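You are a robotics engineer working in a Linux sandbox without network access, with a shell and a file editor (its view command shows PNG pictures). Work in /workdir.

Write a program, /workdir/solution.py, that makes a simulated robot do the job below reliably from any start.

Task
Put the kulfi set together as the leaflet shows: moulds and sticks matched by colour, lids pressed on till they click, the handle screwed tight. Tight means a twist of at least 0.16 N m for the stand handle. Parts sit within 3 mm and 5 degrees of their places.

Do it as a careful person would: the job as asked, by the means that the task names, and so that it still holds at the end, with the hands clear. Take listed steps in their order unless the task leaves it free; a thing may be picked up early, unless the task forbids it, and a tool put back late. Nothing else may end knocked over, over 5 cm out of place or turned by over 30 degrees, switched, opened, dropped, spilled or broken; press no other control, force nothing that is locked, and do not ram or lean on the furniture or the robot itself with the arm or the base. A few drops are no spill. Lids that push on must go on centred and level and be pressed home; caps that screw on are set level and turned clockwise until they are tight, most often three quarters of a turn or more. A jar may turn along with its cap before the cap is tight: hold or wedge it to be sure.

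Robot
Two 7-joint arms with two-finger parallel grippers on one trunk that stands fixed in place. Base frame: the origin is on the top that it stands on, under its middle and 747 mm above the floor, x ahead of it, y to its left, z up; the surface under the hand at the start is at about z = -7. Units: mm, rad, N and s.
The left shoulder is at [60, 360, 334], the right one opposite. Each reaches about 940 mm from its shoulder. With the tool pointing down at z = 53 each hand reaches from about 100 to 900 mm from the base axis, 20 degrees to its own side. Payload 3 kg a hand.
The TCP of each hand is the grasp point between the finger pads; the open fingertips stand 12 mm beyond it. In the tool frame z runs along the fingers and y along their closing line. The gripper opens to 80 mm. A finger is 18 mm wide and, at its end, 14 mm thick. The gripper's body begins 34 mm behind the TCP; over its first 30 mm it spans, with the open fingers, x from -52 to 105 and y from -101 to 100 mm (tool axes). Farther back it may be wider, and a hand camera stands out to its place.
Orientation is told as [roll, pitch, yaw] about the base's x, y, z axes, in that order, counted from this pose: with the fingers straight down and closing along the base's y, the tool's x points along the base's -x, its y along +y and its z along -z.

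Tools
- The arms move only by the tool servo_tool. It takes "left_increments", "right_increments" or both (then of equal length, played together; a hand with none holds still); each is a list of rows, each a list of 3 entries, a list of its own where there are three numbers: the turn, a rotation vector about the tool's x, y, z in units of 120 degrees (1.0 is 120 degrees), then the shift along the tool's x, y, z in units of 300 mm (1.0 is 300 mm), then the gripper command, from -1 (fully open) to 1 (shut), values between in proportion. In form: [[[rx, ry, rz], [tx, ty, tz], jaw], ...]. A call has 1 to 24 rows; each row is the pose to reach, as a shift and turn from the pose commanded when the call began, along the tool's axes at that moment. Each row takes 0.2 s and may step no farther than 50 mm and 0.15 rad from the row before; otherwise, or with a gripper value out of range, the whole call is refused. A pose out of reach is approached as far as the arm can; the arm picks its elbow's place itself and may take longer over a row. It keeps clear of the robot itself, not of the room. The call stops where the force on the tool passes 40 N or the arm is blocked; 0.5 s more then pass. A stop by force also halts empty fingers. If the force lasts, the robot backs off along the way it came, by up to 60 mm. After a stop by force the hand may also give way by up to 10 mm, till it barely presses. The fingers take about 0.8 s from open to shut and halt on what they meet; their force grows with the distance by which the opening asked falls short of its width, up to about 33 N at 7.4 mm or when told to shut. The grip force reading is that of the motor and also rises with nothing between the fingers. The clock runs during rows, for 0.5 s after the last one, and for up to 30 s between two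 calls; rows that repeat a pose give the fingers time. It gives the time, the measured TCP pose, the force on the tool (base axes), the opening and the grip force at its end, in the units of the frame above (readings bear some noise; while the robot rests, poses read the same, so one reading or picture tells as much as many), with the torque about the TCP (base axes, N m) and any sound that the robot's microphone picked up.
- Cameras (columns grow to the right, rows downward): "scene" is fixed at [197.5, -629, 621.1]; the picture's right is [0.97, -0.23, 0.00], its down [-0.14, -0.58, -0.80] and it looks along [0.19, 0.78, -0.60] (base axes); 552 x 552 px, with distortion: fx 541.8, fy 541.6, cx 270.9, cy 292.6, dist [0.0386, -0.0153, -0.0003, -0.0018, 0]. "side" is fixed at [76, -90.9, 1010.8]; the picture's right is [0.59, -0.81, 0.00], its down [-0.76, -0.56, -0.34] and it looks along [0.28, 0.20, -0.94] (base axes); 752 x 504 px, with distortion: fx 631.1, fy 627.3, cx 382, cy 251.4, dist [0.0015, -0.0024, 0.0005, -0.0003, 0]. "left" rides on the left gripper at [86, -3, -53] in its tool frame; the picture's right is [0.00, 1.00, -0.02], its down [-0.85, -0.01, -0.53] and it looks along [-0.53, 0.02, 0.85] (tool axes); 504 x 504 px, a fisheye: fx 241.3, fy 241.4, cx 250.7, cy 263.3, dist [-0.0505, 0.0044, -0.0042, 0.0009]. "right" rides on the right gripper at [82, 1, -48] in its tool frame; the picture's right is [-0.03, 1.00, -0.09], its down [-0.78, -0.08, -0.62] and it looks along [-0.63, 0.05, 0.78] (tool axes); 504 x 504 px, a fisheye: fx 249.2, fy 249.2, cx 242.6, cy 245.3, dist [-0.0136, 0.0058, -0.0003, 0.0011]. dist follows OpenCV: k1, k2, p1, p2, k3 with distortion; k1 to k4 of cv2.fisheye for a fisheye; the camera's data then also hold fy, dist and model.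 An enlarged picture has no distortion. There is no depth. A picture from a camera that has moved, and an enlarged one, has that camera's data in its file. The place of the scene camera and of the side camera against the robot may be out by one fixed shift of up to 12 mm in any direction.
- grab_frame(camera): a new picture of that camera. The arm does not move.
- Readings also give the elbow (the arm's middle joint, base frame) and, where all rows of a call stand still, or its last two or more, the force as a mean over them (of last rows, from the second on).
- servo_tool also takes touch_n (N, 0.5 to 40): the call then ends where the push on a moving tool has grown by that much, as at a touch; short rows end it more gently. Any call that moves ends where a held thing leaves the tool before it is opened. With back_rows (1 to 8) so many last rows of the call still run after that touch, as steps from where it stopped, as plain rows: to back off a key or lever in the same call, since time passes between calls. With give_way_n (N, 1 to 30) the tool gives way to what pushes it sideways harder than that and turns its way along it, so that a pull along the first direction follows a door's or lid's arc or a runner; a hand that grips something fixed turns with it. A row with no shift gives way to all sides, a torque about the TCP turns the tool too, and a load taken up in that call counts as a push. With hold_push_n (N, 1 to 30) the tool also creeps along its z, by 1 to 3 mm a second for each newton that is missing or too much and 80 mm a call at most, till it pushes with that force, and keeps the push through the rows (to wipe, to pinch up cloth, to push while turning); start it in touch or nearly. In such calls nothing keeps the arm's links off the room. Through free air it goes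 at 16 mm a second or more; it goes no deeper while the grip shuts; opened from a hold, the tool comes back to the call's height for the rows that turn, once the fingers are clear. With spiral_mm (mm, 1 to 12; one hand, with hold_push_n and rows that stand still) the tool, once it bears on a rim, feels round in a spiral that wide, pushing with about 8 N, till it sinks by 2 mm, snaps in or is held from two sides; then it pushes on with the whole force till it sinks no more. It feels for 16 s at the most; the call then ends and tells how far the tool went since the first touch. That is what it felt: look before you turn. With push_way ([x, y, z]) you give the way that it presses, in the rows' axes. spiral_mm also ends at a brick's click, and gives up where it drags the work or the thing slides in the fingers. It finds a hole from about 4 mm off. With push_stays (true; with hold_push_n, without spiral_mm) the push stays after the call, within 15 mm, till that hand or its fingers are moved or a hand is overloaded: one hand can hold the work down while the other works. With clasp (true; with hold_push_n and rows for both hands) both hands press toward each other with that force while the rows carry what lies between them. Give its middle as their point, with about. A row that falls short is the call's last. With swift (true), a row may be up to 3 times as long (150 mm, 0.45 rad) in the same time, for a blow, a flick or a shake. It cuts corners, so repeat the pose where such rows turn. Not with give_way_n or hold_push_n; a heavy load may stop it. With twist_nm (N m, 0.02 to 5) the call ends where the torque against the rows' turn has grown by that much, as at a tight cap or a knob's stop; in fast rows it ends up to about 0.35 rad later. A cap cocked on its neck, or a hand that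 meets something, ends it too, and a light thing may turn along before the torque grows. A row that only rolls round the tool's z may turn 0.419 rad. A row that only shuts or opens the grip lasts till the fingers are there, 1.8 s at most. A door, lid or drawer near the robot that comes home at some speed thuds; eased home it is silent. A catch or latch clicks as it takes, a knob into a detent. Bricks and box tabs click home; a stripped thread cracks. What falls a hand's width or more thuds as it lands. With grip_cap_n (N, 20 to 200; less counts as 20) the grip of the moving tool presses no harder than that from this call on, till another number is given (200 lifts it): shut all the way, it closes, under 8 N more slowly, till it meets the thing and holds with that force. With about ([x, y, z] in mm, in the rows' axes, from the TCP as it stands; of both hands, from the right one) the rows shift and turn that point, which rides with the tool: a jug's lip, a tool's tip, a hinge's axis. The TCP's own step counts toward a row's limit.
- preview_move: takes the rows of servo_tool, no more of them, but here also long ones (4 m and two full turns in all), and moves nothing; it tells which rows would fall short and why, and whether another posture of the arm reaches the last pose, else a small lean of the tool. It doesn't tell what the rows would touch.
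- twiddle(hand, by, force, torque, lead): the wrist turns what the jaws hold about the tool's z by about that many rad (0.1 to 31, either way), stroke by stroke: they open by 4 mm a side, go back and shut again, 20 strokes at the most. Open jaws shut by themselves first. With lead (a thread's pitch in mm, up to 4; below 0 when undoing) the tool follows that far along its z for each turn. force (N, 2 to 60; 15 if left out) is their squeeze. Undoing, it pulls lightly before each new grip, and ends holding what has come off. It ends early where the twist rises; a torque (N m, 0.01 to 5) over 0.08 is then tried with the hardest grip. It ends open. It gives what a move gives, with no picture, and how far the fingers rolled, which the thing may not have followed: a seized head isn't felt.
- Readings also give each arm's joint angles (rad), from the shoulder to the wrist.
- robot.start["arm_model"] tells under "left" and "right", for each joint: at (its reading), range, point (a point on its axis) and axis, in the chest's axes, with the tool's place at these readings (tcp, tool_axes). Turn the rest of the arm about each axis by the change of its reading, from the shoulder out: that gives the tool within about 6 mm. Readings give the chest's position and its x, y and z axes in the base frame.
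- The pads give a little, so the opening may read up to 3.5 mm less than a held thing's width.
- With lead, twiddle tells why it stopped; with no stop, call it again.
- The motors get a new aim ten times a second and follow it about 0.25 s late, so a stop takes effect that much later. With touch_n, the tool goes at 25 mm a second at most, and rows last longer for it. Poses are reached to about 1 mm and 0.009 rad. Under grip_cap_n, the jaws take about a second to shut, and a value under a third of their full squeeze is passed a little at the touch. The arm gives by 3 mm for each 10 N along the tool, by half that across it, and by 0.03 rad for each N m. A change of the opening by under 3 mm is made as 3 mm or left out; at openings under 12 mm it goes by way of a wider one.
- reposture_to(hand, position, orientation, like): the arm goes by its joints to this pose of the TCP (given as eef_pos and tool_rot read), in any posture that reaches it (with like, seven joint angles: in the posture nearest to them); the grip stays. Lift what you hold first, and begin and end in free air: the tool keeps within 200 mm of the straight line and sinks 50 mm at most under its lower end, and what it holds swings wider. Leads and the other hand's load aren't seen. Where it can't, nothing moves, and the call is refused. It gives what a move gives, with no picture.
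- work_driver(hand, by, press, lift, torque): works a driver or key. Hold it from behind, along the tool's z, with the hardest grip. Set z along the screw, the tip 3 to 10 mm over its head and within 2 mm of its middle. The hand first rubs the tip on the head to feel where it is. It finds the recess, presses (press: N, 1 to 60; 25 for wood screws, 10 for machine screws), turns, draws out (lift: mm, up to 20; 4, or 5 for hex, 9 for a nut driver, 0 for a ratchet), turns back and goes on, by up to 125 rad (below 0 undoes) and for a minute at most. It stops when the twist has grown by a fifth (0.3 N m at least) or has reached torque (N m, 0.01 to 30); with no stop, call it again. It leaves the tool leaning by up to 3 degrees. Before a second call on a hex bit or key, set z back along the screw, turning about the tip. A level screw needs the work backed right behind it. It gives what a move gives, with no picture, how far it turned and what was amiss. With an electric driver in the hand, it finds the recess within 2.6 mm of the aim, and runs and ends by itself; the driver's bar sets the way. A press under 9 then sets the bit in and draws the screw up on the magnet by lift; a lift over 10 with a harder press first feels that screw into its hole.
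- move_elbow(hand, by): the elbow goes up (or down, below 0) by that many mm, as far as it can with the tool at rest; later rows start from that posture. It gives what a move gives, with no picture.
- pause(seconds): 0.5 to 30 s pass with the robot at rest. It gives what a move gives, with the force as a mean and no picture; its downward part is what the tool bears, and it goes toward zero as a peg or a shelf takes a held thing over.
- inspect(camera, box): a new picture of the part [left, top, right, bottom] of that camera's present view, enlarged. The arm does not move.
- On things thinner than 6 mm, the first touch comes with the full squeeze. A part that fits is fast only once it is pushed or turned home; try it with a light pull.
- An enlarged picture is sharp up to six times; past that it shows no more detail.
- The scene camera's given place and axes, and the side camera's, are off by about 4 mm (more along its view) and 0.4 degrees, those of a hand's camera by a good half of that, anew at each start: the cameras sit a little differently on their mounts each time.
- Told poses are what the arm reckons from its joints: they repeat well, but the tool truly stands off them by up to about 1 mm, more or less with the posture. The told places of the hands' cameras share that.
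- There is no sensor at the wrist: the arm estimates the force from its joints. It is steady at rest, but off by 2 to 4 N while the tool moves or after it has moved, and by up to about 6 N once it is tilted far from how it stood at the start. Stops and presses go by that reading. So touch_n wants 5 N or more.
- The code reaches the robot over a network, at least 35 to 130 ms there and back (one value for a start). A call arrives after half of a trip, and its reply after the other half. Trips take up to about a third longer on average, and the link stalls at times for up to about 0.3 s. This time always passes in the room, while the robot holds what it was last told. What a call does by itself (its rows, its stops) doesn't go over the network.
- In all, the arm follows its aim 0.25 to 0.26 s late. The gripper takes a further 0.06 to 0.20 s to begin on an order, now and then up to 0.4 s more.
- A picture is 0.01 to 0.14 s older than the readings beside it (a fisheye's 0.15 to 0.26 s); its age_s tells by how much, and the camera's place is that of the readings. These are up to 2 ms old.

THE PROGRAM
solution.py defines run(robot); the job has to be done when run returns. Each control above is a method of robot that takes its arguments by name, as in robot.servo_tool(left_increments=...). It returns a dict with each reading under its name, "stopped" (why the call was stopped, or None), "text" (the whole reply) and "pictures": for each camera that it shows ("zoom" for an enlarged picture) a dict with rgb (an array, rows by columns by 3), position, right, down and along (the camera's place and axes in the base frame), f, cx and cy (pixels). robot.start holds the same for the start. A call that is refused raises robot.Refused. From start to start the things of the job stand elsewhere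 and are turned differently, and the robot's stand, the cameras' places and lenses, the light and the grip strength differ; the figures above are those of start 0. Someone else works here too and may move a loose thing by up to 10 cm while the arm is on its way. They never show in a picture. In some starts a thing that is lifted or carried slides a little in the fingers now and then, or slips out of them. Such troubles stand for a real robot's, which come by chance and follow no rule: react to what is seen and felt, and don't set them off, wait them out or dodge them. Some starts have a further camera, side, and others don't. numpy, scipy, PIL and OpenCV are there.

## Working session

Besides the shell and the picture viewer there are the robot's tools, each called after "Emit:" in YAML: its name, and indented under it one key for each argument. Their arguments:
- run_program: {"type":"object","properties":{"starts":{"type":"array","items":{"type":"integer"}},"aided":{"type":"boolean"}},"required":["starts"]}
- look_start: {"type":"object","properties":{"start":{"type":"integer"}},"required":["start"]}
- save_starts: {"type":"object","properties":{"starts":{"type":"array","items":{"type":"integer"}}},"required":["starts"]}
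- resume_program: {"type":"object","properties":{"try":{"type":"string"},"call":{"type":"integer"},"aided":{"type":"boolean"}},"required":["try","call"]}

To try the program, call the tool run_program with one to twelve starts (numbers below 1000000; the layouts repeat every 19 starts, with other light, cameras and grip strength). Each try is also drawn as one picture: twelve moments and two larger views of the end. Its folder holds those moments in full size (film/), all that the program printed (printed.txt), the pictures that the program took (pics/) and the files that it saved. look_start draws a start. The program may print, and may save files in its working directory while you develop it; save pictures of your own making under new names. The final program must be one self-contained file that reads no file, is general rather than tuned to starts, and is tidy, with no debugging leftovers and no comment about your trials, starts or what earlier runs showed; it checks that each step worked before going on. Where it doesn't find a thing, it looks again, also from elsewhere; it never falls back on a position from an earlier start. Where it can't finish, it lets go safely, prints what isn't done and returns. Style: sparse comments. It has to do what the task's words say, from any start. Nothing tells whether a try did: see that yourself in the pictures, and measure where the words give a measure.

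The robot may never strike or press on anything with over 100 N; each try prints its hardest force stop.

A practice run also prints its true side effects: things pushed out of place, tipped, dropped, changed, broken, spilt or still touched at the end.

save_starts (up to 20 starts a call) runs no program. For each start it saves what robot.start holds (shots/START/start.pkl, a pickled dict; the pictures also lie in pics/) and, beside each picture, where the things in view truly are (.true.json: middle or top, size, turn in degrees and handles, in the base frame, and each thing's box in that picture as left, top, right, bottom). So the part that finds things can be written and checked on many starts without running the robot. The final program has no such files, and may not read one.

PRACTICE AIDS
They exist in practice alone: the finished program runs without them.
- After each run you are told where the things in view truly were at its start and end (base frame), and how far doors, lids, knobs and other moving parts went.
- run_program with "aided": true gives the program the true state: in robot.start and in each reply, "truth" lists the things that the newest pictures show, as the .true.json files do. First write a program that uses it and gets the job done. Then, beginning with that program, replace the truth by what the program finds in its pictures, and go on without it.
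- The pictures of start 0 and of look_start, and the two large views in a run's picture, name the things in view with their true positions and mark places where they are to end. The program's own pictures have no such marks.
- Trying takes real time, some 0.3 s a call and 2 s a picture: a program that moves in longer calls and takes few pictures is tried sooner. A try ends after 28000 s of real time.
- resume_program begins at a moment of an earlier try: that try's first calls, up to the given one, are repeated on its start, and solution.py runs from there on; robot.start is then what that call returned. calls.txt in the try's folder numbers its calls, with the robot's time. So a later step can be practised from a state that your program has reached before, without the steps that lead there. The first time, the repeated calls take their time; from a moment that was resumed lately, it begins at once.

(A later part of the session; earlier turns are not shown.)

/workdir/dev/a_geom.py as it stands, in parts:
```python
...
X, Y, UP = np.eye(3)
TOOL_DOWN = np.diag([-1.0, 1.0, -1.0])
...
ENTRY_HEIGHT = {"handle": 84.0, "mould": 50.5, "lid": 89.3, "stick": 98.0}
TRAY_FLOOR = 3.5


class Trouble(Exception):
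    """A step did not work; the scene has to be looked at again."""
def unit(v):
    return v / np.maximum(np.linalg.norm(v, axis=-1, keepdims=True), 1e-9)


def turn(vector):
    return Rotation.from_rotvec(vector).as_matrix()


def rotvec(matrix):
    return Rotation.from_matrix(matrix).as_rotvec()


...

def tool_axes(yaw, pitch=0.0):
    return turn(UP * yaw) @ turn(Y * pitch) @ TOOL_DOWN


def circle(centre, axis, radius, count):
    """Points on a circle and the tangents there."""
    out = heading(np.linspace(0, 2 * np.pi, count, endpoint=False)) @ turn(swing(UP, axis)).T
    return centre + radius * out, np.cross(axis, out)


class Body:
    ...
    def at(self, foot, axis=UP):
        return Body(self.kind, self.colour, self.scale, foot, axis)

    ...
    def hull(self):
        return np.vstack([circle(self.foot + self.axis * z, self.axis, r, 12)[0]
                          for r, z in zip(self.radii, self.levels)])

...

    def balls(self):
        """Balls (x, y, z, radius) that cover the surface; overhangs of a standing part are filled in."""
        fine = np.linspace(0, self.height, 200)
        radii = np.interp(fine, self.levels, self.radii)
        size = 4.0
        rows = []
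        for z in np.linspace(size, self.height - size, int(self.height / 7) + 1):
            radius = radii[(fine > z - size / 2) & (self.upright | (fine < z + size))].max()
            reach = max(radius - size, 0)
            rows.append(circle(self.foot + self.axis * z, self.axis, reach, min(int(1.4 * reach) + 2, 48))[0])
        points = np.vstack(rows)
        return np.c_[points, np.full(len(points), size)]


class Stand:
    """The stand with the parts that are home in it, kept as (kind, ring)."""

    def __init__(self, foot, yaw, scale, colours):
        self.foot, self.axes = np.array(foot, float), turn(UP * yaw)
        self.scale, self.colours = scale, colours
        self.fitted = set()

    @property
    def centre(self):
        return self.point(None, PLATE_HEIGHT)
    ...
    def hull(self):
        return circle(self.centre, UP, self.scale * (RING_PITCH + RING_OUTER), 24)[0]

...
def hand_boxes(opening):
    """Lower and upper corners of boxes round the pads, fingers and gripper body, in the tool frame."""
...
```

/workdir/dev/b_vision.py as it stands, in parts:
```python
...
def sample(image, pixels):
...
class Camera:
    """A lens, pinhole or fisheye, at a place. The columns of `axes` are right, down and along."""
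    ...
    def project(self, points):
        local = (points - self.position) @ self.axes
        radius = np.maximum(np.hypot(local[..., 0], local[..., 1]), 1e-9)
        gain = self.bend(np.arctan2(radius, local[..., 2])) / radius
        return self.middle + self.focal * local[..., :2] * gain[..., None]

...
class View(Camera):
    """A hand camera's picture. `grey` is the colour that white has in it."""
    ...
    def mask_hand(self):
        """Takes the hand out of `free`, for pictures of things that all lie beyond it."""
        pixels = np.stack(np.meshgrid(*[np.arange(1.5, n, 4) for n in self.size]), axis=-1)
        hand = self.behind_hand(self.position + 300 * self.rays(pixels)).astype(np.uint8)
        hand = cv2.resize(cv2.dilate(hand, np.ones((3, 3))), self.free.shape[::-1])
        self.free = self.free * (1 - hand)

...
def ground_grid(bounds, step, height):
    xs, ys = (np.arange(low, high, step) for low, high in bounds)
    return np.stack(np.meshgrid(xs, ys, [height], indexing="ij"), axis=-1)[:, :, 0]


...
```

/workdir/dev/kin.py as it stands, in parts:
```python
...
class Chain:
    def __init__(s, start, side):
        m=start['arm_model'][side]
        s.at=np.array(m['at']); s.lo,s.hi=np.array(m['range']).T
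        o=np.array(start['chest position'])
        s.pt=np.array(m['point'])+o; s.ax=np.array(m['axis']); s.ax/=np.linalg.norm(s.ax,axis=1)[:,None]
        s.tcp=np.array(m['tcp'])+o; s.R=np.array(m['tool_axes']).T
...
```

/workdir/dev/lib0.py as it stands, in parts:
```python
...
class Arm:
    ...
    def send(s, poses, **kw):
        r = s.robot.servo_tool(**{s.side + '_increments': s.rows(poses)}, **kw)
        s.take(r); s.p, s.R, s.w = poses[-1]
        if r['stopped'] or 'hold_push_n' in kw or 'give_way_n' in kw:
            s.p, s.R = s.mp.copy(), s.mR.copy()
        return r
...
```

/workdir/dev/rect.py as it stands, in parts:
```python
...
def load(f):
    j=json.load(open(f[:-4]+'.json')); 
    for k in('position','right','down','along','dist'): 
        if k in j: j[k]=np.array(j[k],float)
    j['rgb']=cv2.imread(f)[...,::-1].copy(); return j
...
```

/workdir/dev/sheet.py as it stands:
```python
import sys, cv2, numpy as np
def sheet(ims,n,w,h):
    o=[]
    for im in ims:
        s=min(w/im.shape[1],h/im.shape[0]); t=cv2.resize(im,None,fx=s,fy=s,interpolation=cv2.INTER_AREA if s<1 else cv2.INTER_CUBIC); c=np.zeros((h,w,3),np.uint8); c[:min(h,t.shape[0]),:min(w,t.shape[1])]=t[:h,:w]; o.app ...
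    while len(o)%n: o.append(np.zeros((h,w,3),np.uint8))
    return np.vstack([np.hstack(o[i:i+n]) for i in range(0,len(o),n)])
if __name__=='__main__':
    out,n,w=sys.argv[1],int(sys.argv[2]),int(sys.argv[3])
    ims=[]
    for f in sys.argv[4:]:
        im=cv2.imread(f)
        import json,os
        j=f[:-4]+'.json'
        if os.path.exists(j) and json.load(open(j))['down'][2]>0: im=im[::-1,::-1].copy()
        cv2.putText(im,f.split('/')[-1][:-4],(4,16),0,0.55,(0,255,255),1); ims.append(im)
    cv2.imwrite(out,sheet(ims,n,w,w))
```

View /workdir/start0/pics/000_scene.png

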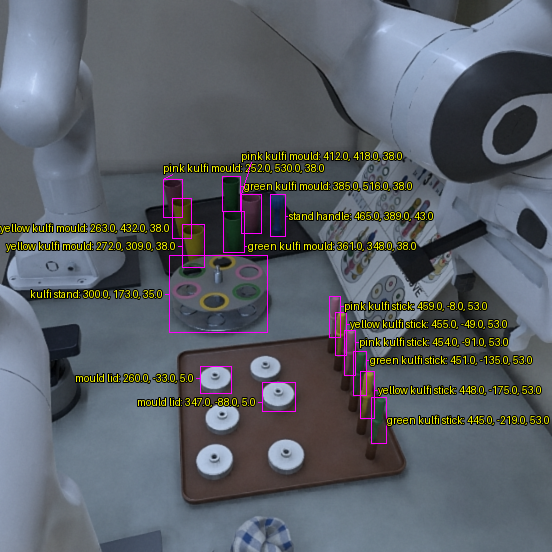

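View /workdir/my/a.png

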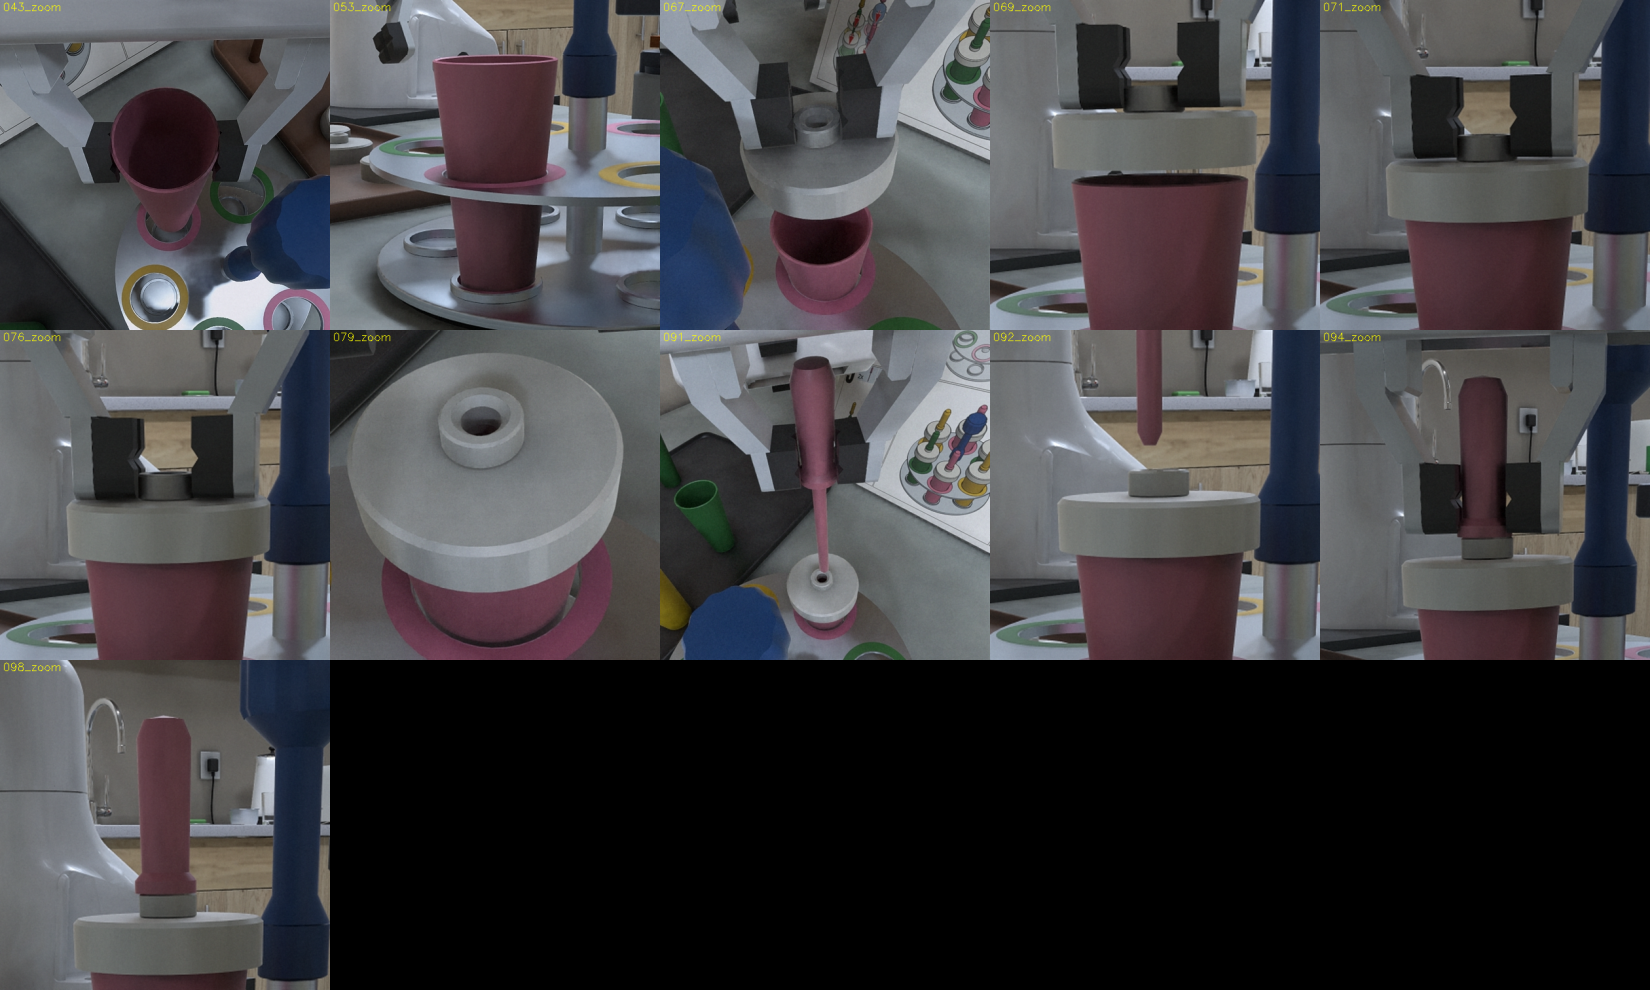

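```bash
cd /workdir && python - <<'E'
import json,glob,pickle,numpy as np
for s in range(19):
    T={}
    for f in glob.glob(f'shots/{s}/**/*.true.json',recursive=True):
        d=json.load(open(f))
        d=d if isinstance(d,list) else d.get('things',d)
        for t in d: T[(t['name'],tuple(t['centre']))]=t
    def L(k): return ' '.join(f"{t['centre'][0]:.0f},{t['centre'][1]:.0f}" for (n,c),t in T.items() if n.endswith(k))
    st=[t['centre'] for (n,c),t in T.items() if n.endswith('stick')]
    st=np.array(st)
    print(s,'S',L('kulfi stand'),'| H',L('handle'),'| M',L('mould'),'| L',L('lid'),'| K',st[st[:,1].argmin(),:2],st[st[:,1].argmax(),:2])
st=pickle.load(open('shots/0/start.pkl','rb'))
m=st['arm_model']['left']
np.set_printoptions(suppress=True,precision=2,linewidth=200)
for k,v in m.items(): print(k,np.array(v).tolist())
E
```

```text
0 S 300,173 | H 465,389 | M 272,309 385,516 252,530 263,432 361,348 412,418 | L 347,-88 260,-33 | K [ 445. -219.] [459.  -8.]
1 S 282,199 | H 465,431 | M 253,457 342,555 375,441 341,364 283,379 284,546 | L 383,-102 268,-6 | K [ 466. -208.] [459.  24.]
2 S 389,212 | H 485,441 | M 406,463 310,484 277,568 315,391 378,579 380,376 | L 326,-91 235,-7 | K [ 450. -212.] [445.  24.]
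3 S 322,139 | H 477,383 | M 290,348 366,334 401,451 344,528 331,396 408,524 | L 346,-111 274,-25 | K [ 444. -234.] [443. -28.]
4 S 344,177 | H 461,432 | M 350,485 299,455 403,546 352,385 296,380 303,543 | L 334,-58 246,-3 | K [ 444. -180.] [423.  34.]
5 S 344,122 | H 394,371 | M 200,494 333,401 236,395 317,308 289,470 226,287 | L 361,-163 263,-40 | K [ 436. -255.] [438. -46.]
6 S 358,-22 | H 455,-342 | M 274,-391 342,-410 297,-217 362,-193 258,-327 330,-278 | L 377,276 249,353 | K [477. 168.] [460. 402.]
7 S 386,187 | H 460,393 | M 391,540 373,349 418,451 293,344 309,412 318,551 | L 390,-86 252,4 | K [ 447. -213.] [456.  15.]
8 S 338,164 | H 456,379 | M 372,440 304,569 430,520 305,467 360,351 264,362 | L 360,-95 250,-32 | K [ 460. -227.] [456.   0.]
9 S 363,182 | H 471,406 | M 400,576 272,498 303,571 284,383 373,458 367,389 | L 350,-121 243,-5 | K [ 452. -217.] [442.   7.]
10 S 319,206 | H 411,473 | M 218,426 240,594 310,519 297,449 219,529 326,592 | L 329,-63 239,2 | K [ 468. -186.] [459.  50.]
11 S 353,92 | H 458,304 | M 311,350 338,292 251,297 226,379 378,443 255,487 | L 356,-162 234,-90 | K [ 428. -308.] [438. -79.]
12 S 386,130 | H 432,-182 | M 371,-29 368,-218 276,-210 289,-37 345,-136 283,-136 | L 439,401 377,519 | K [512. 304.] [546. 506.]
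13 S 313,197 | H 411,466 | M 312,465 232,471 214,390 303,389 217,572 284,564 | L 379,-76 252,16 | K [ 477. -192.] [454.  41.]
14 S 305,163 | H 455,367 | M 360,347 301,520 267,353 264,428 396,510 368,432 | L 366,-86 263,-38 | K [ 467. -173.] [430.  28.]
15 S 353,187 | H 429,478 | M 317,482 365,392 223,566 257,463 311,569 255,394 | L 397,-100 286,-28 | K [ 504. -181.] [469.  41.]
16 S 349,120 | H 408,-186 | M 314,-173 260,-151 267,-234 332,-72 283,-35 332,-270 | L 397,424 336,535 | K [499. 325.] [510. 543.]
17 S 304,-117 | H 425,-399 | M 291,-273 364,-300 257,-437 263,-349 352,-448 349,-394 | L 409,157 280,234 | K [462.  61.] [461. 271.]
18 S 340,130 | H 468,346 | M 269,384 303,476 294,319 370,467 360,324 377,382 | L 401,-164 274,-73 | K [ 490. -268.] [486. -34.]
at [0.22009, 0.24487, 0.06161, 1.93697, -0.01815, 0.96028, 0.29025]
range [[-2.86234, 2.86234], [-1.72788, 1.72788], [-2.86234, 2.86234], [0.10472, 3.03687], [-2.86234, 2.86234], [-0.57596, 3.12414], [-3.64774, 2.07694]]
point [[60.0, 360.0, 0.0], [60.0, 360.0, 0.0], [134.8, 343.3, 306.6], [211.6, 320.9, 286.6], [558.8, 218.8, 134.1], [558.8, 218.8, 134.1], [643.2, 193.6, 27.1]]
axis [[0.0, 0.0, -1.0], [0.2183, 0.9759, 0.0], [-0.2366, 0.0529, -0.9702], [0.2761, 0.961, -0.0149], [-0.7851, 0.2345, 0.5733], [0.2862, 0.9582, 0.0], [-0.0001, 0.0, 1.0]]
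slides [False, False, False, False, False, False, False]
tcp [643.2, 193.6, -72.9]
tool_axes [[-1.0, -0.0001, -0.0001], [-0.0001, 1.0, 0.0], [0.0001, 0.0, -1.0]]
```

```bash
cd /workdir && python - <<'E'
import json,glob,pickle,numpy as np,cv2,sys
sys.path.insert(0,'dev')
from sheet import sheet
ims=[]
for s in range(19):
    st=pickle.load(open(f'shots/{s}/start.pkl','rb'))
    print(s,st['left_eef_pos'],st['right_eef_pos'],st['left_tool_rot'],st['right_tool_rot'])
    if s in (1,3,4,6,7,9,11,12,14,16,17,18): ims.append(st['pictures']['left']['rgb'][::-1,::-1,::-1].copy())
cv2.imwrite('my/a.png',sheet(ims,6,300,300))
E
```

```text
0 [643.0, 194.0, 261.0] [513.0, -274.1, 288.3] [0.0, 0.0, 0.0] [0.0, 0.0, 0.002]
1 [559.3, 222.4, 351.1] [552.3, -327.3, 284.4] [0.0, 0.0, 0.0] [0.0, 0.002, 0.0]
2 [599.9, 232.4, 312.7] [466.5, -237.9, 298.0] [0.0, 0.0, 0.0] [0.001, 0.0, 0.0]
3 [586.5, 90.8, 240.0] [467.5, -283.2, 333.2] [0.0, 0.0, 0.0] [0.0, -0.001, 0.0]
4 [599.4, 279.9, 308.4] [480.4, -222.8, 339.6] [0.0, 0.0, 0.0] [0.0, 0.0, 0.0]
5 [637.9, 116.9, 248.4] [564.6, -408.4, 329.1] [0.0, 0.0, -0.002] [0.0, 0.0, -0.002]
6 [435.6, 398.1, 325.5] [483.9, 30.9, 260.8] [0.0, 0.0, -0.002] [0.0, 0.0, 0.0]
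7 [558.4, 143.0, 324.9] [578.5, -262.3, 268.8] [0.0, 0.0, 0.0] [0.0, 0.0, 0.0]
8 [505.4, 98.2, 326.7] [507.0, -241.0, 277.4] [0.0, 0.0, 0.0] [-0.002, -0.002, 0.0]
9 [599.8, 166.2, 267.6] [557.6, -276.1, 345.7] [0.0, -0.002, 0.0] [0.0, 0.0, 0.0]
10 [540.6, 201.5, 351.1] [586.1, -289.4, 350.0] [0.0, -0.002, 0.002] [-0.002, 0.001, 0.0]
11 [547.1, 14.9, 256.2] [390.9, -340.7, 337.4] [0.0, 0.0, 0.0] [0.001, 0.002, -0.003]
12 [411.8, 502.5, 334.1] [555.3, 75.6, 283.3] [0.0, 0.0, 0.0] [0.0, 0.0, -0.002]
13 [613.8, 279.8, 315.3] [552.7, -325.8, 281.0] [0.0, -0.002, 0.0] [0.0, -0.001, 0.0]
14 [631.7, 227.9, 245.5] [509.0, -286.5, 266.4] [0.0, 0.002, 0.002] [0.0, 0.0, 0.002]
15 [635.2, 234.3, 327.5] [605.4, -283.7, 265.9] [0.0, 0.0, 0.0] [-0.002, 0.0, 0.002]
16 [430.8, 492.4, 348.5] [527.4, 95.4, 324.8] [0.002, -0.003, 0.0] [0.0, 0.0, 0.0]
17 [484.0, 243.8, 344.9] [545.6, -126.9, 298.3] [0.0, 0.0, -0.002] [0.0, 0.0, 0.0]
18 [658.1, 123.6, 346.9] [534.8, -333.0, 305.0] [0.0, 0.0, 0.0] [0.0, 0.0, 0.0]
```

View /workdir/my/a.png

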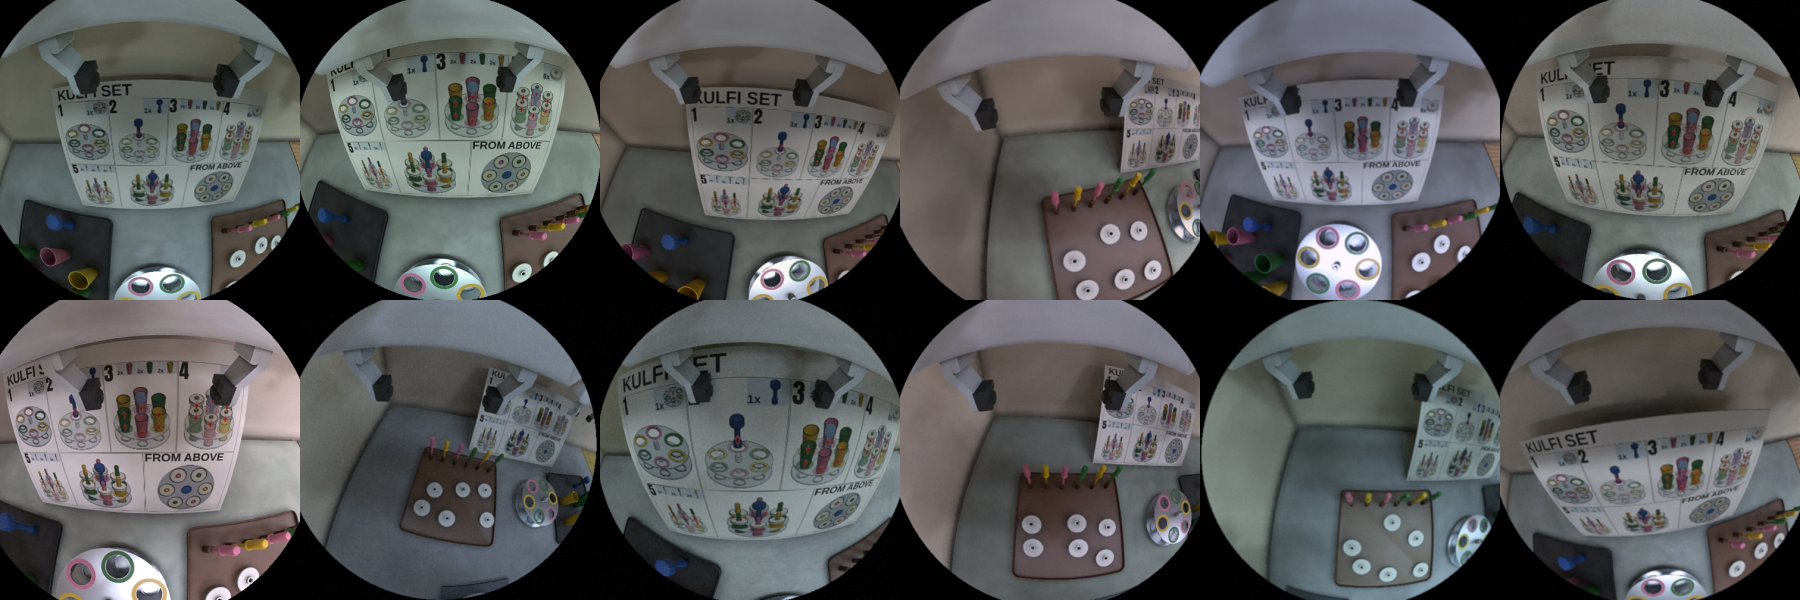

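```bash
cd /workdir && cut -c1-330 runs/007_start0/printed.txt | tail -15; grep -n "twiddle" runs/00[456]_start0/solution.py | cut -c1-250; python - <<'E'
import json
d=json.load(open('/workdir/runs/007_start0/pics/091_zoom.json')); print(d)
d=json.load(open('/workdir/runs/007_start0/pics/090_right.json')); print(d)
import pickle
st,out=pickle.load(open('/workdir/runs/008_start0/survey.pkl','rb'))
print({k:v for k,v in out[0][4].items() if k!='rgb'})
print([t for t in st['truth'] if 'stick' in t['name']][0], st['truth'][0])
E
```

```text
time: 157.9 | eef_pos: [412.3, 417.8, 72.9] | contact_force: [-2.1, -0.5, -0.5] | mean force: [-2.0, -0.35, -0.7] | width: 40.0 | gripper_force: 33.3
time: 168.3 | eef_pos: [359.4, 186.1, 76.4] | contact_force: [-0.8, 0.0, 0.1] | width: 40.0 | gripper_force: 33.0 | stopped in row 17 (left hand): the force on the tool changed by as much as was asked
[([252.0, 530.0, 38.0], [-3.0, 79.0], 0), ([359.0, 186.0, 41.0], [0.0, 82.0], 0)]
time: 175.2 | eef_pos: [480.5, 330.1, 108.8] | contact_force: [-1.0, -2.9, -0.6] | width: 49.9 | gripper_force: 0.0
time: 183.4 | eef_pos: [347.2, -87.9, 20.4] | contact_force: [0.1, -0.7, 0.9] | width: 29.8 | gripper_force: 0.0 | stopped in row 7 (right hand): the force on the tool changed by as much as was asked
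time: 186.5 | eef_pos: [347.1, -88.0, 21.3] | contact_force: [-1.1, -0.1, 0.4] | mean force: [-0.8, -0.51, 0.53] | width: 13.3 | gripper_force: 33.6
time: 198.1 | eef_pos: [358.9, 186.7, 99.6] | contact_force: [0.4, 0.6, 1.4] | width: 13.3 | gripper_force: 33.1 | stopped in row 15 (right hand): the force on the tool changed by as much as was asked
time: 200.5 | eef_pos: [359.3, 187.0, 99.2] | contact_force: [0.1, 0.5, 9.7] | mean force: [0.29, 0.34, 8.86] | width: 13.3 | gripper_force: 32.3
time: 202.9 | eef_pos: [359.7, 188.3, 97.8] | contact_force: [-0.3, -1.0, 19.9] | mean force: [-0.29, -1.36, 18.84] | width: 13.3 | gripper_force: 33.1 | heard: snap
time: 205.2 | eef_pos: [360.1, 188.4, 97.3] | contact_force: [-2.5, -4.8, 30.8] | mean force: [-1.95, -4.31, 29.21] | width: 13.3 | gripper_force: 32.8
[([360.0, 187.0, 82.0], [74.0, 91.0], 0), ([260.0, -33.0, 5.0], [-4.0, 14.0], 0)]
time: 216.7 | eef_pos: [458.4, -10.0, 85.2] | contact_force: [1.2, -0.2, -0.4] | mean force: [0.97, -0.39, -0.3] | width: 13.6 | gripper_force: 33.1
time: 227.7 | eef_pos: [358.3, 184.6, 104.2] | contact_force: [0.6, 0.2, 1.8] | width: 13.6 | gripper_force: 32.9 | stopped in row 21 (right hand): the force on the tool changed by as much as was asked
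[([360.0, 187.0, 73.0], [16.0, 130.0], 0), ([454.0, -91.0, 53.0], [-4.0, 111.0], 1)]
runs/004_start0/solution.py:64:        r=robot.twiddle(hand='left',by=6.3,force=20,torque=0.25,lead=1.25); print(short(r,'left'))
runs/005_start0/solution.py:55:        r=robot.twiddle(hand='left',by=25,force=20,torque=0.25,lead=1.0); print(short(r,'left'))
{'position': [297.1, 129.2, 234.2], 'right': [-0.6572, 0.7492, 0.0836], 'down': [0.6258, 0.4804, 0.6145], 'along': [0.4202, 0.4561, -0.7845], 'f': 382.7, 'cx': 279.6, 'cy': 179.5, 'age_s': 0.165}
{'position': [297.1, 129.2, 234.2], 'right': [-0.6572, 0.7492, 0.0836], 'down': [0.6258, 0.4804, 0.6145], 'along': [0.4201, 0.4561, -0.7845], 'f': 249.2, 'cx': 242.6, 'cy': 245.3, 'fy': 249.2, 'dist': [-0.0136, 0.0058, -0.0003, 0.0011], 'model': 'fisheye', 'age_s': 0.171}
{'position': array([358.3, 476. , 339.3]), 'right': array([0.0032, 0.9999, 0.0156]), 'down': array([ 0.9771, -0.0064,  0.213 ]), 'along': array([ 0.213 ,  0.0145, -0.977 ]), 'f': 241.3, 'cx': 250.7, 'cy': 263.3, 'fy': 241.4, 'dist': array([-0.0505,  0.0044, -0.0042,  0.0009]), 'model': 'fisheye', 'age_s': 0.229}
{'name': 'yellow kulfi stick', 'centre': [455.0, -49.0, 53.0], 'size': [15.0, 15.0, 114.0], 'yaw': -94.0, 'tilt': 1, 'foot_top_z': [-4.0, 111.0]} {'name': 'kulfi stand', 'centre': [300.0, 173.0, 35.0], 'size': [178.0, 178.0, 84.0], 'yaw': -106.0, 'tilt': 0, 'foot_top_z': [-7.0, 77.0]}
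```

```bash
cd /workdir && cat > dev/c_arm.py <<'E'
class Chain:
    """An arm's joints. It tells which poses the arm reaches with its elbow up."""

    def __init__(self, model, chest):
        self.home = np.array(model["at"])
        self.low, self.high = np.array(model["range"]).T
        self.points, self.lines = np.array(model["point"]) + chest, unit(np.array(model["axis"]))
        self.tcp, self.tool = np.array(model["tcp"]) + chest, np.array(model["tool_axes"]).T
        self.shoulder = self.points[0]

    def forward(self, joints):
        """Tool places and axes, and the joints' points and lines, for rows of joint angles."""
        rotation, shift = np.tile(np.eye(3), (len(joints), 1, 1)), np.zeros((len(joints), 3))
        points, lines = [], []
        for point, line, angles in zip(self.points, self.lines, (joints - self.home).T):
            points.append(rotation @ point + shift)
            lines.append(rotation @ line)
            rotation = rotation @ turn(np.outer(angles, line))
            shift = points[-1] - rotation @ point
        return rotation @ self.tcp + shift, rotation @ self.tool, np.stack(points, 1), np.stack(lines, 1)

    def inverse(self, places, axes):
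        """Joint angles for the poses, and the ease of each: below 0 is out of reach, 1 is far from all limits."""
        used = [0, 1, 3, 4, 5]
        aim = places - 200 * axes[:, :, 2] - self.shoulder
        joints = np.tile([0, 0.1, 0, 2.2, 0, 0.9, (self.low[6] + self.high[6]) / 2], (len(places), 1))
        joints[:, 0] = self.lines[0, 2] * np.arctan2(aim[:, 1], aim[:, 0])
        for _ in range(14):
            place, tool, points, lines = self.forward(joints)
            miss = np.c_[places - place, 200 * (axes - tool)[:, :, 2]]
            slopes = np.dstack([np.cross(lines, place[:, None] - points),
                                200 * np.cross(lines, tool[:, None, :, 2])])[:, used]
            step = np.linalg.solve(slopes @ slopes.swapaxes(1, 2) + 50 * np.eye(5), slopes @ miss[..., None])[..., 0]
            joints[:, used] += step / np.maximum(np.abs(step).max(1, keepdims=True) / 0.4, 1)
        rest = tool.swapaxes(1, 2) @ axes
        joints[:, 6] += np.arctan2(rest[:, 1, 0], rest[:, 0, 0]) * np.sign(self.lines[6] @ self.tool[:, 2])
        wrist = np.linalg.norm((points[:, 5] - self.shoulder)[:, :2], axis=1)
        spare = np.minimum(joints - self.low, self.high - joints)
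        ease = np.min([(wrist - 222) / 40, (670 - wrist) / 50, (joints[:, 5] - 0.22) / 0.2,
                       (1.6 - np.abs(joints[:, 4])) / 0.5, (spare[:, [0, 1, 6]].min(1) - 0.3) / 0.4], axis=0)
        return joints, np.where(np.linalg.norm(miss, axis=1) < 1, np.minimum(ease, 1), -1)


def box_points(low, high, spacing):
    """Points on the faces of a box."""
    counts = np.ceil((high - low) / spacing).astype(int) + 1
    points = np.stack(np.meshgrid(*map(np.linspace, low, high, counts)), axis=-1).reshape(-1, 3)
    return points[((points == low) | (points == high)).any(1)]


def picture_pose(picture):
    axes = np.c_[picture["right"], picture["down"], picture["along"]]
    return np.array(picture["position"], float), turn(rotvec(axes))


class Arm:
    """One arm with its gripper and camera. `place` and `axes` follow the pose that is commanded."""

    def __init__(self, robot, side):
        self.robot, self.side = robot, side
        self.chain = Chain(robot.start["arm_model"][side], np.array(robot.start["chest position"]))
        self.outward = np.sign(self.chain.shoulder[1])
        self.read(robot.start)
        self.place, self.axes = self.measured
        self.opening = 80.0
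        self.held = self.grip = None
        self.lens = robot.start["pictures"][side]
        position, axes = picture_pose(self.lens)
        self.eye, self.eye_axes = self.axes.T @ (position - self.place), self.axes.T @ axes
        self.eye_error = np.zeros(6)

    def read(self, reply):
        self.reply = reply
        self.measured = (np.array(reply[self.side + "_eef_pos"], float),
                         Rotation.from_euler("xyz", reply[self.side + "_tool_rot"]).as_matrix() @ TOOL_DOWN)
        self.width = reply[self.side + "_width"]

    def surface(self, opening):
        """Points on the fingers and on the rest of the hand, in the tool frame."""
        boxes = hand_boxes(opening)
        fingers = [box_points(low, high, 6) for low, high in boxes[:6]]
        rest = [box_points(low, high, 11) for low, high in boxes[6:]]
        housing = self.eye - 12 * self.eye_axes[:, 2]
        rest.append(housing + box_points(np.full(3, -14.0), np.full(3, 14.0), 7) @ self.eye_axes.T)
        rest += [box_points(point - 7, point + 7, 14) for point in np.linspace([30, 0, -92], housing, 7)]
        rest += [circle(-UP * back, UP, 50, 20)[0] for back in range(130, 261, 26)]
        return np.vstack(fingers), np.vstack(rest)

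    def carried(self, pose=None):
        """The held part in the base frame."""
        place, axes = pose or (self.place, self.axes)
        return self.held.at(place + axes @ self.held.foot, axes @ self.held.axis)

    def attach(self, part, pose):
        place, axes = pose
        self.held = part.at(axes.T @ (part.foot - place), axes.T @ part.axis)

    def send(self, poses, **options):
        """Plays one call's rows. Tells whether it was stopped."""
        rows = [[(rotvec(self.axes.T @ axes) / np.radians(120)).tolist(),
                 (self.axes.T @ (place - self.place) / 300).tolist(), 1 - float(self.opening) / 40]
                for place, axes in poses]
        self.read(self.robot.servo_tool(**{self.side + "_increments": rows}, **options))
        stopped = bool(self.reply["stopped"])
        self.place, self.axes = self.measured if stopped else poses[-1]
        if self.held and self.width < self.grip.width / 2:
            lost, self.held = self.held, None
            raise Trouble(f"the {lost} slipped out of the fingers")
        return stopped

    def line(self, place, axes, step=40.0):
        spin = rotvec(axes @ self.axes.T)
        count = int(1.5 * max(np.linalg.norm(place - self.place) / step, np.linalg.norm(spin) / 0.14)) + 1
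        return [(self.place + share * (place - self.place), turn(share * spin) @ self.axes) for share in eased(count)]

    def follow(self, poses):
        """Moves through free air and checks that the hand arrived."""
        for first in range(0, len(poses), 22):
            if self.send(poses[first:first + 22]):
                raise Trouble(f"the {self.side} arm was stopped: {self.reply['stopped']}")
            shift, spin = self.measured[0] - self.place, rotvec(self.measured[1] @ self.axes.T)
            if np.linalg.norm(shift) > 8 or np.linalg.norm(spin) > 0.06:
                self.place, self.axes = self.measured
                raise Trouble(f"the {self.side} arm fell short")
            self.place, self.axes = self.place + 0.4 * shift, turn(0.3 * spin) @ self.axes

    def move(self, place, axes=None, step=40.0):
        self.follow(self.line(place, self.axes if axes is None else axes, step))

    def feel(self, place, force=8.0, gentle=0.0):
        """Goes straight to `place`, slowly over the last `gentle` mm. Tells whether a touch ended the move."""
        start, axes = self.place, self.axes
        length, way = np.linalg.norm(place - start), unit(place - start)
        quick = max(length - gentle, 0)
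        marks = np.r_[np.linspace(0, quick, int(np.ceil(quick / 45)) + 1)[1:],
                      np.linspace(quick, length, min(int((length - quick) / 1.3), 15) + 2)[1:]]
        touched = self.send([(start + mark * way, axes) for mark in marks], touch_n=force)
        if touched:
            self.place, self.axes = start + way * (way @ (self.measured[0] - start)), axes
        return touched

    def set_jaws(self, opening):
        self.opening = opening
        self.send([(self.place, self.axes)] * 2)

    def view(self, picture):
        position, axes = picture_pose(picture)
        tool = axes @ self.eye_axes.T
        grey = np.median(self.lens["rgb"][GRIPPER_IN_PICTURE].reshape(-1, 3), axis=0) + 1
        return View(picture, position + axes @ self.eye_error[:3], axes @ turn(self.eye_error[3:]),
                    (position - tool @ self.eye, tool), self.width, grey)

    def settle(self):
        self.read(self.robot.pause(seconds=0.6))

    def look(self):
        """The camera's whole view, once the arm is still."""
        self.settle()
        self.lens = self.robot.grab_frame(camera=self.side)["pictures"][self.side]
        return self.view(self.lens)

    def zoom(self, *things):
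        """An enlarged view of these things."""
        place, axes = self.measured
        camera = Camera(self.lens, place + axes @ self.eye, axes @ self.eye_axes)
        points = np.vstack([thing.hull() for thing in things])
        pixels = camera.project(points[:, None] + 7 * np.vstack([np.eye(3), -np.eye(3)])).reshape(-1, 2)
        half = np.clip(np.ptp(pixels, axis=0).max() / 2, 36, 200)
        middle = np.clip((pixels.min(0) + pixels.max(0)) / 2, half, camera.size - half - 1)
        box = [int(v) for v in np.r_[middle - half, middle + half]]
        return self.view(self.robot.inspect(camera=self.side, box=box)["pictures"]["zoom"])


E
python - <<'E'
import re
p='/workdir/dev/a_geom.py'; s=open(p).read()
s=s.replace('''TRAY_FLOOR = 3.5
''','''TRAY_FLOOR = 3.5
GRIPPER_IN_PICTURE = np.s_[470:495, 200:300]
''')
s=s.replace('''def tool_axes(''','''def eased(count):
    share = np.linspace(0, 1, count + 1)[1:]
    return share ** 2 * (3 - 2 * share)


def tool_axes(''')
i=s.index('\n    def balls(self):'); j=s.index('\n\nclass Stand')
s=s[:i]+s[j:]
open(p,'w').write(s)
E
cat > dev/t5.py <<'E'
exec(open('dev/a_geom.py').read()+open('dev/b_vision.py').read()+open('dev/c_arm.py').read())
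import pickle,time,types
np.set_printoptions(suppress=True,precision=2,linewidth=200)
st=pickle.load(open('shots/0/start.pkl','rb'))
for side in ('left','right'):
    a=Arm(types.SimpleNamespace(start=st),side)
    print(a.chain.inverse(a.place[None],a.axes[None]),st[side+'_joint angles'], [len(x) for x in a.surface(50)])
a=Arm(types.SimpleNamespace(start=st),'left')
for d in (160,200,240,280,310,340,700,760,820):
    o=f'{d}: '
    for t in (0,12,24,36,48,60):
        ax=np.array([tool_axes(y,s*np.radians(t)) for y in np.radians(np.arange(0,360,7.5)) for s in (1,-1)])
        t0=time.time(); q,e=a.chain.inverse(np.tile([60+d,360,70.],(len(ax),1)),ax)
        o+=f' {t}:{(e>0).sum()}/{(e>-1).sum()}'
    print(o,time.time()-t0)
E
python dev/t5.py
```

```text
(array([[0.28, 0.24, 0.  , 1.94, 0.  , 0.96, 0.28]]), array([1.])) [0.22, 0.244, 0.061, 1.937, -0.017, 0.96, 0.29] [380, 1404]
(array([[ 0.19, -0.2 ,  0.  ,  2.42, -0.  ,  0.93,  0.19]]), array([1.])) [0.101, -0.206, 0.084, 2.421, 0.021, 0.927, 0.169] [380, 1404]
160:  0:0/0 12:0/0 24:0/0 36:0/30 48:30/46 60:42/58 0.004294633865356445
200:  0:0/0 12:0/3 24:0/34 36:30/50 48:46/58 60:54/66 0.0042836666107177734
240:  0:0/0 12:0/70 24:28/74 36:45/74 48:54/70 60:62/70 0.004214048385620117
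280:  0:0/90 12:44/73 24:51/74 36:52/74 48:57/74 60:66/78 0.004309654235839844
310:  0:0/90 12:46/76 24:51/78 36:52/74 48:53/74 60:66/78 0.004233360290527344
340:  0:0/90 12:46/81 24:53/72 36:51/74 48:52/74 60:55/74 0.00424957275390625
700:  0:78/90 12:78/91 24:46/91 36:33/62 48:24/42 60:15/30 0.004205226898193359
760:  0:0/90 12:39/91 24:39/61 36:27/56 48:18/48 60:12/29 0.0042684078216552734
820:  0:0/0 12:0/35 24:14/40 36:14/41 48:14/40 60:6/26 0.004229545593261719
```

```bash
cd /workdir && cat > dev/t6.py <<'E'
exec(open('dev/a_geom.py').read()+open('dev/b_vision.py').read()+open('dev/c_arm.py').read())
import pickle,time,types
np.set_printoptions(suppress=True,precision=2,linewidth=200)
for s in (0,6):
    st,out=pickle.load(open(f'runs/008_start{s}/survey.pkl','rb'))
    for side,p,R,r,pic in out:
        a=Arm(types.SimpleNamespace(start=st),side)
        print(side,p,a.chain.inverse(np.array(p,float)[None],R[None])[0][0],np.array(r[side+'_joint angles']))
a=Arm(types.SimpleNamespace(start=st),'left')
for d in (290,310,340,380):
    print(d,[a.chain.inverse(np.array([[60+d,360,z]],float),TOOL_DOWN[None])[0][0][[3,5]] for z in (15,70,150,250)])
print(out[1][3]['text'])
E
python dev/t6.py
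```

```text
left [420. 480. 260.] [-0.28 -0.21  0.    2.46 -0.1   1.23 -0.23] [-0.08 -0.22 -0.2   2.46 -0.14  1.24 -0.2 ]
left [420. 300. 260.] [ 0.14 -0.25  0.    2.5   0.05  1.24  0.12] [ 0.11 -0.25  0.03  2.5   0.06  1.24  0.11]
left [420. 120. 260.] [ 0.52 -0.08  0.    2.32  0.18  1.21  0.43] [ 0.28 -0.08  0.23  2.32  0.2   1.22  0.41]
right [ 420. -400.  260.] [-0.09 -0.26  0.    2.51 -0.03  1.24 -0.08] [-0.02 -0.26 -0.07  2.5  -0.05  1.25 -0.06]
right [ 420. -230.  260.] [ 0.3  -0.2   0.    2.45  0.11  1.23  0.25] [ 0.16 -0.21  0.14  2.45  0.13  1.24  0.23]
right [420. -60. 260.] [0.62 0.01 0.   2.21 0.21 1.21 0.52] [0.31 0.01 0.31 2.21 0.21 1.22 0.52]
left [420. 480. 260.] [-0.28 -0.21  0.    2.46 -0.1   1.23 -0.23] [-0.19 -0.22 -0.08  2.47 -0.12  1.23 -0.21]
left [420. 300. 260.] [ 0.14 -0.25  0.    2.5   0.05  1.24  0.12] [ 0.01 -0.26  0.13  2.5   0.08  1.24  0.09]
left [420. 120. 260.] [ 0.52 -0.08  0.    2.32  0.18  1.21  0.43] [ 0.18 -0.09  0.34  2.32  0.21  1.22  0.41]
right [ 420. -400.  260.] [-0.09 -0.26  0.    2.51 -0.03  1.24 -0.08] [ 0.21 -0.27 -0.3   2.51 -0.11  1.25 -0.01]
right [ 420. -230.  260.] [ 0.3  -0.2   0.    2.45  0.11  1.23  0.25] [ 0.38 -0.21 -0.08  2.46  0.09  1.23  0.26]
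right [420. -60. 260.] [0.62 0.01 0.   2.21 0.21 1.21 0.52] [0.53 0.01 0.1  2.21 0.21 1.21 0.52]
290 [array([ 2.98, -0.13]), array([3.04, 0.1 ]), array([3.07, 0.49]), array([2.96, 0.93])]
310 [array([ 2.93, -0.08]), array([2.99, 0.13]), array([3.  , 0.48]), array([2.91, 0.89])]
340 [array([ 2.84, -0.02]), array([2.9 , 0.16]), array([2.91, 0.48]), array([2.83, 0.85])]
380 [array([2.73, 0.06]), array([2.77, 0.22]), array([2.79, 0.48]), array([2.71, 0.82])]
time: 7.4
left_eef_pos: [419.5, 299.7, 259.6]
left_tool_rot: [0.0, 0.349, 0.003]
left_contact_force: [0.2, 1.0, 1.6]
left_mean force: [0.17, 0.41, 1.56]
left_moment: [-0.23, -0.1, -0.05]
left_width: 80.0
left_gripper_force: 0.1
left_joint angles: [0.007, -0.255, 0.133, 2.499, 0.082, 1.243, 0.093]
left_elbow: [60.0, 349.1, 660.0]
right_eef_pos: [419.8, -400.0, 260.0]
right_tool_rot: [-0.002, 0.347, 0.002]
right_contact_force: [-1.0, 0.6, -0.8]
right_mean force: [-1.06, 0.6, -0.84]
right_moment: [-0.15, 0.01, 0.04]
right_width: 80.0
right_gripper_force: 0.1
right_joint angles: [0.211, -0.272, -0.297, 2.506, -0.108, 1.246, -0.012]
right_elbow: [56.0, -385.1, 660.2]
left joints allow a turn about the tool's z of: [3.84, -2.094]
chest position: [-0.0, -0.1, 334.1]
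chest axes: [[1.0, 0.0, 0.0], [0.0, 1.0, 0.0], [0.0, 0.0, 1.0]]
```

```bash
cd /workdir && python - <<'E'
p='/workdir/dev/c_arm.py'; s=open(p).read()
s=s.replace('''        used = [0, 1, 3, 4, 5]
''','''        centring = np.array([0, 0, 40, 0, 10, 0])
''')
s=s.replace('''200 * np.cross(lines, tool[:, None, :, 2])])[:, used]
            step = np.linalg.solve(slopes @ slopes.swapaxes(1, 2) + 50 * np.eye(5), slopes @ miss[..., None])[..., 0]
            joints[:, used] += step''','''200 * np.cross(lines, tool[:, None, :, 2])])[:, :6]
            pull = slopes @ miss[..., None] - (centring * joints[:, :6])[..., None]
            step = np.linalg.solve(slopes @ slopes.swapaxes(1, 2) + np.diag(centring + 5), pull)[..., 0]
            joints[:, :6] += step''')
s=s.replace('''(joints[:, 5] - 0.22) / 0.2,
                       (1.6 - np.abs(joints[:, 4])) / 0.5, (spare''','''(joints[:, 5] + 0.2) / 0.3,
                       (0.7 - np.abs(joints[:, 2])) / 0.3, (1.4 - np.abs(joints[:, 4])) / 0.5,
                       (spare''')
open(p,'w').write(s)
E
python dev/t5.py
```

```text
(array([[0.28, 0.24, 0.  , 1.94, 0.  , 0.96, 0.28]]), array([1.])) [0.22, 0.244, 0.061, 1.937, -0.017, 0.96, 0.29] [380, 1404]
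(array([[ 0.19, -0.2 ,  0.  ,  2.42, -0.  ,  0.93,  0.19]]), array([1.])) [0.101, -0.206, 0.084, 2.421, 0.021, 0.927, 0.169] [380, 1404]
160:  0:0/0 12:0/0 24:0/0 36:0/30 48:30/46 60:42/58 0.004511356353759766
200:  0:0/0 12:0/0 24:0/34 36:30/50 48:46/58 60:54/66 0.004450559616088867
240:  0:0/0 12:0/64 24:28/70 36:45/70 48:54/70 60:62/70 0.004260063171386719
280:  0:0/90 12:53/70 24:48/70 36:49/70 48:52/70 60:58/74 0.004324913024902344
310:  0:78/90 12:55/87 24:48/70 36:49/70 48:50/70 60:55/70 0.0043430328369140625
340:  0:78/90 12:61/91 24:50/69 36:48/70 48:49/70 60:50/70 0.004319906234741211
700:  0:78/90 12:78/91 24:54/90 36:40/69 48:21/50 60:15/27 0.004425525665283203
760:  0:0/90 12:38/90 24:38/60 36:36/57 48:18/54 60:12/28 0.004356861114501953
820:  0:0/0 12:0/35 24:14/40 36:21/41 48:22/41 60:6/37 0.00436091423034668
```

```bash
cd /workdir && df -h . | tail -1 && cat >> dev/b_vision.py <<'E'
def roughness(views, grid):
    """For each point of a 2 mm grid on the table, the strongest edge near it in the view that shows the fewest."""
    disc = cv2.getStructuringElement(cv2.MORPH_ELLIPSE, (35, 35))
    least = np.full(grid.shape[:2], np.inf)
    for view in views:
        pixels = view.project(grid)
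        ground = cv2.GaussianBlur(np.log(sample(view.rgb, pixels) + 25), (0, 0), 1)
        edge = np.hypot(*np.gradient(ground, axis=(0, 1))).max(2)
        edge[(sample(view.free, pixels) < 1) | (unit(view.position - grid)[..., 2] < 0.7)] = 1
        least = np.minimum(least, cv2.dilate(edge, disc))
    return least


E
cat > dev/t7.py <<'E'
exec(open('dev/a_geom.py').read()+open('dev/b_vision.py').read())
import pickle,time,sys
sys.path.insert(0,'dev')
from sheet import sheet
def mk(side,p,R,r,pic):
    grey=np.median(pic['rgb'][470:495,200:300].reshape(-1,3),0)
    v=View(pic,pic['position'],np.c_[pic['right'],pic['down'],pic['along']],(np.array(r[side+'_eef_pos']),Rotation.from_euler('xyz',r[side+'_tool_rot']).as_matrix()@TOOL_DOWN),80,grey); v.mask_hand(); return v
ims=[]
for s in (0,2,5,6,10,12,13,17):
    st,out=pickle.load(open(f'runs/008_start{s}/survey.pkl','rb'))
    V=[mk(*o) for o in out]; ts=st['truth'][0]; c=ts['centre']
    g=ground_grid(((c[0]-160,c[0]+240),(c[1]-500,c[1]+500)),2,ts['foot_top_z'][0])
    r=roughness(V,g)
    d=np.array([np.linalg.norm(g-v.position,axis=-1)+1e4*(sample(v.free,v.project(g))<1) for v in V]).argmin(0)
    im=np.array([sample(v.rgb,v.project(g)) for v in V]); im=np.take_along_axis(im,d[None,...,None],0)[0]
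    im=np.clip(im*1.5,0,255).astype(np.uint8)[...,::-1].copy()
    for th,col in ((0.02,(0,255,0)),(0.035,(0,255,255)),(0.06,(0,0,255))):
        cv2.drawContours(im,cv2.findContours((r<th).astype(np.uint8),cv2.RETR_LIST,1)[0],-1,col,1)
    ims.append(im[::-1,::-1].copy())
cv2.imwrite('my/a.png',sheet(ims,2,750,300))
E
python dev/t7.py
```

```text
/dev/vda        252G  1.7G   80G   2% /
```

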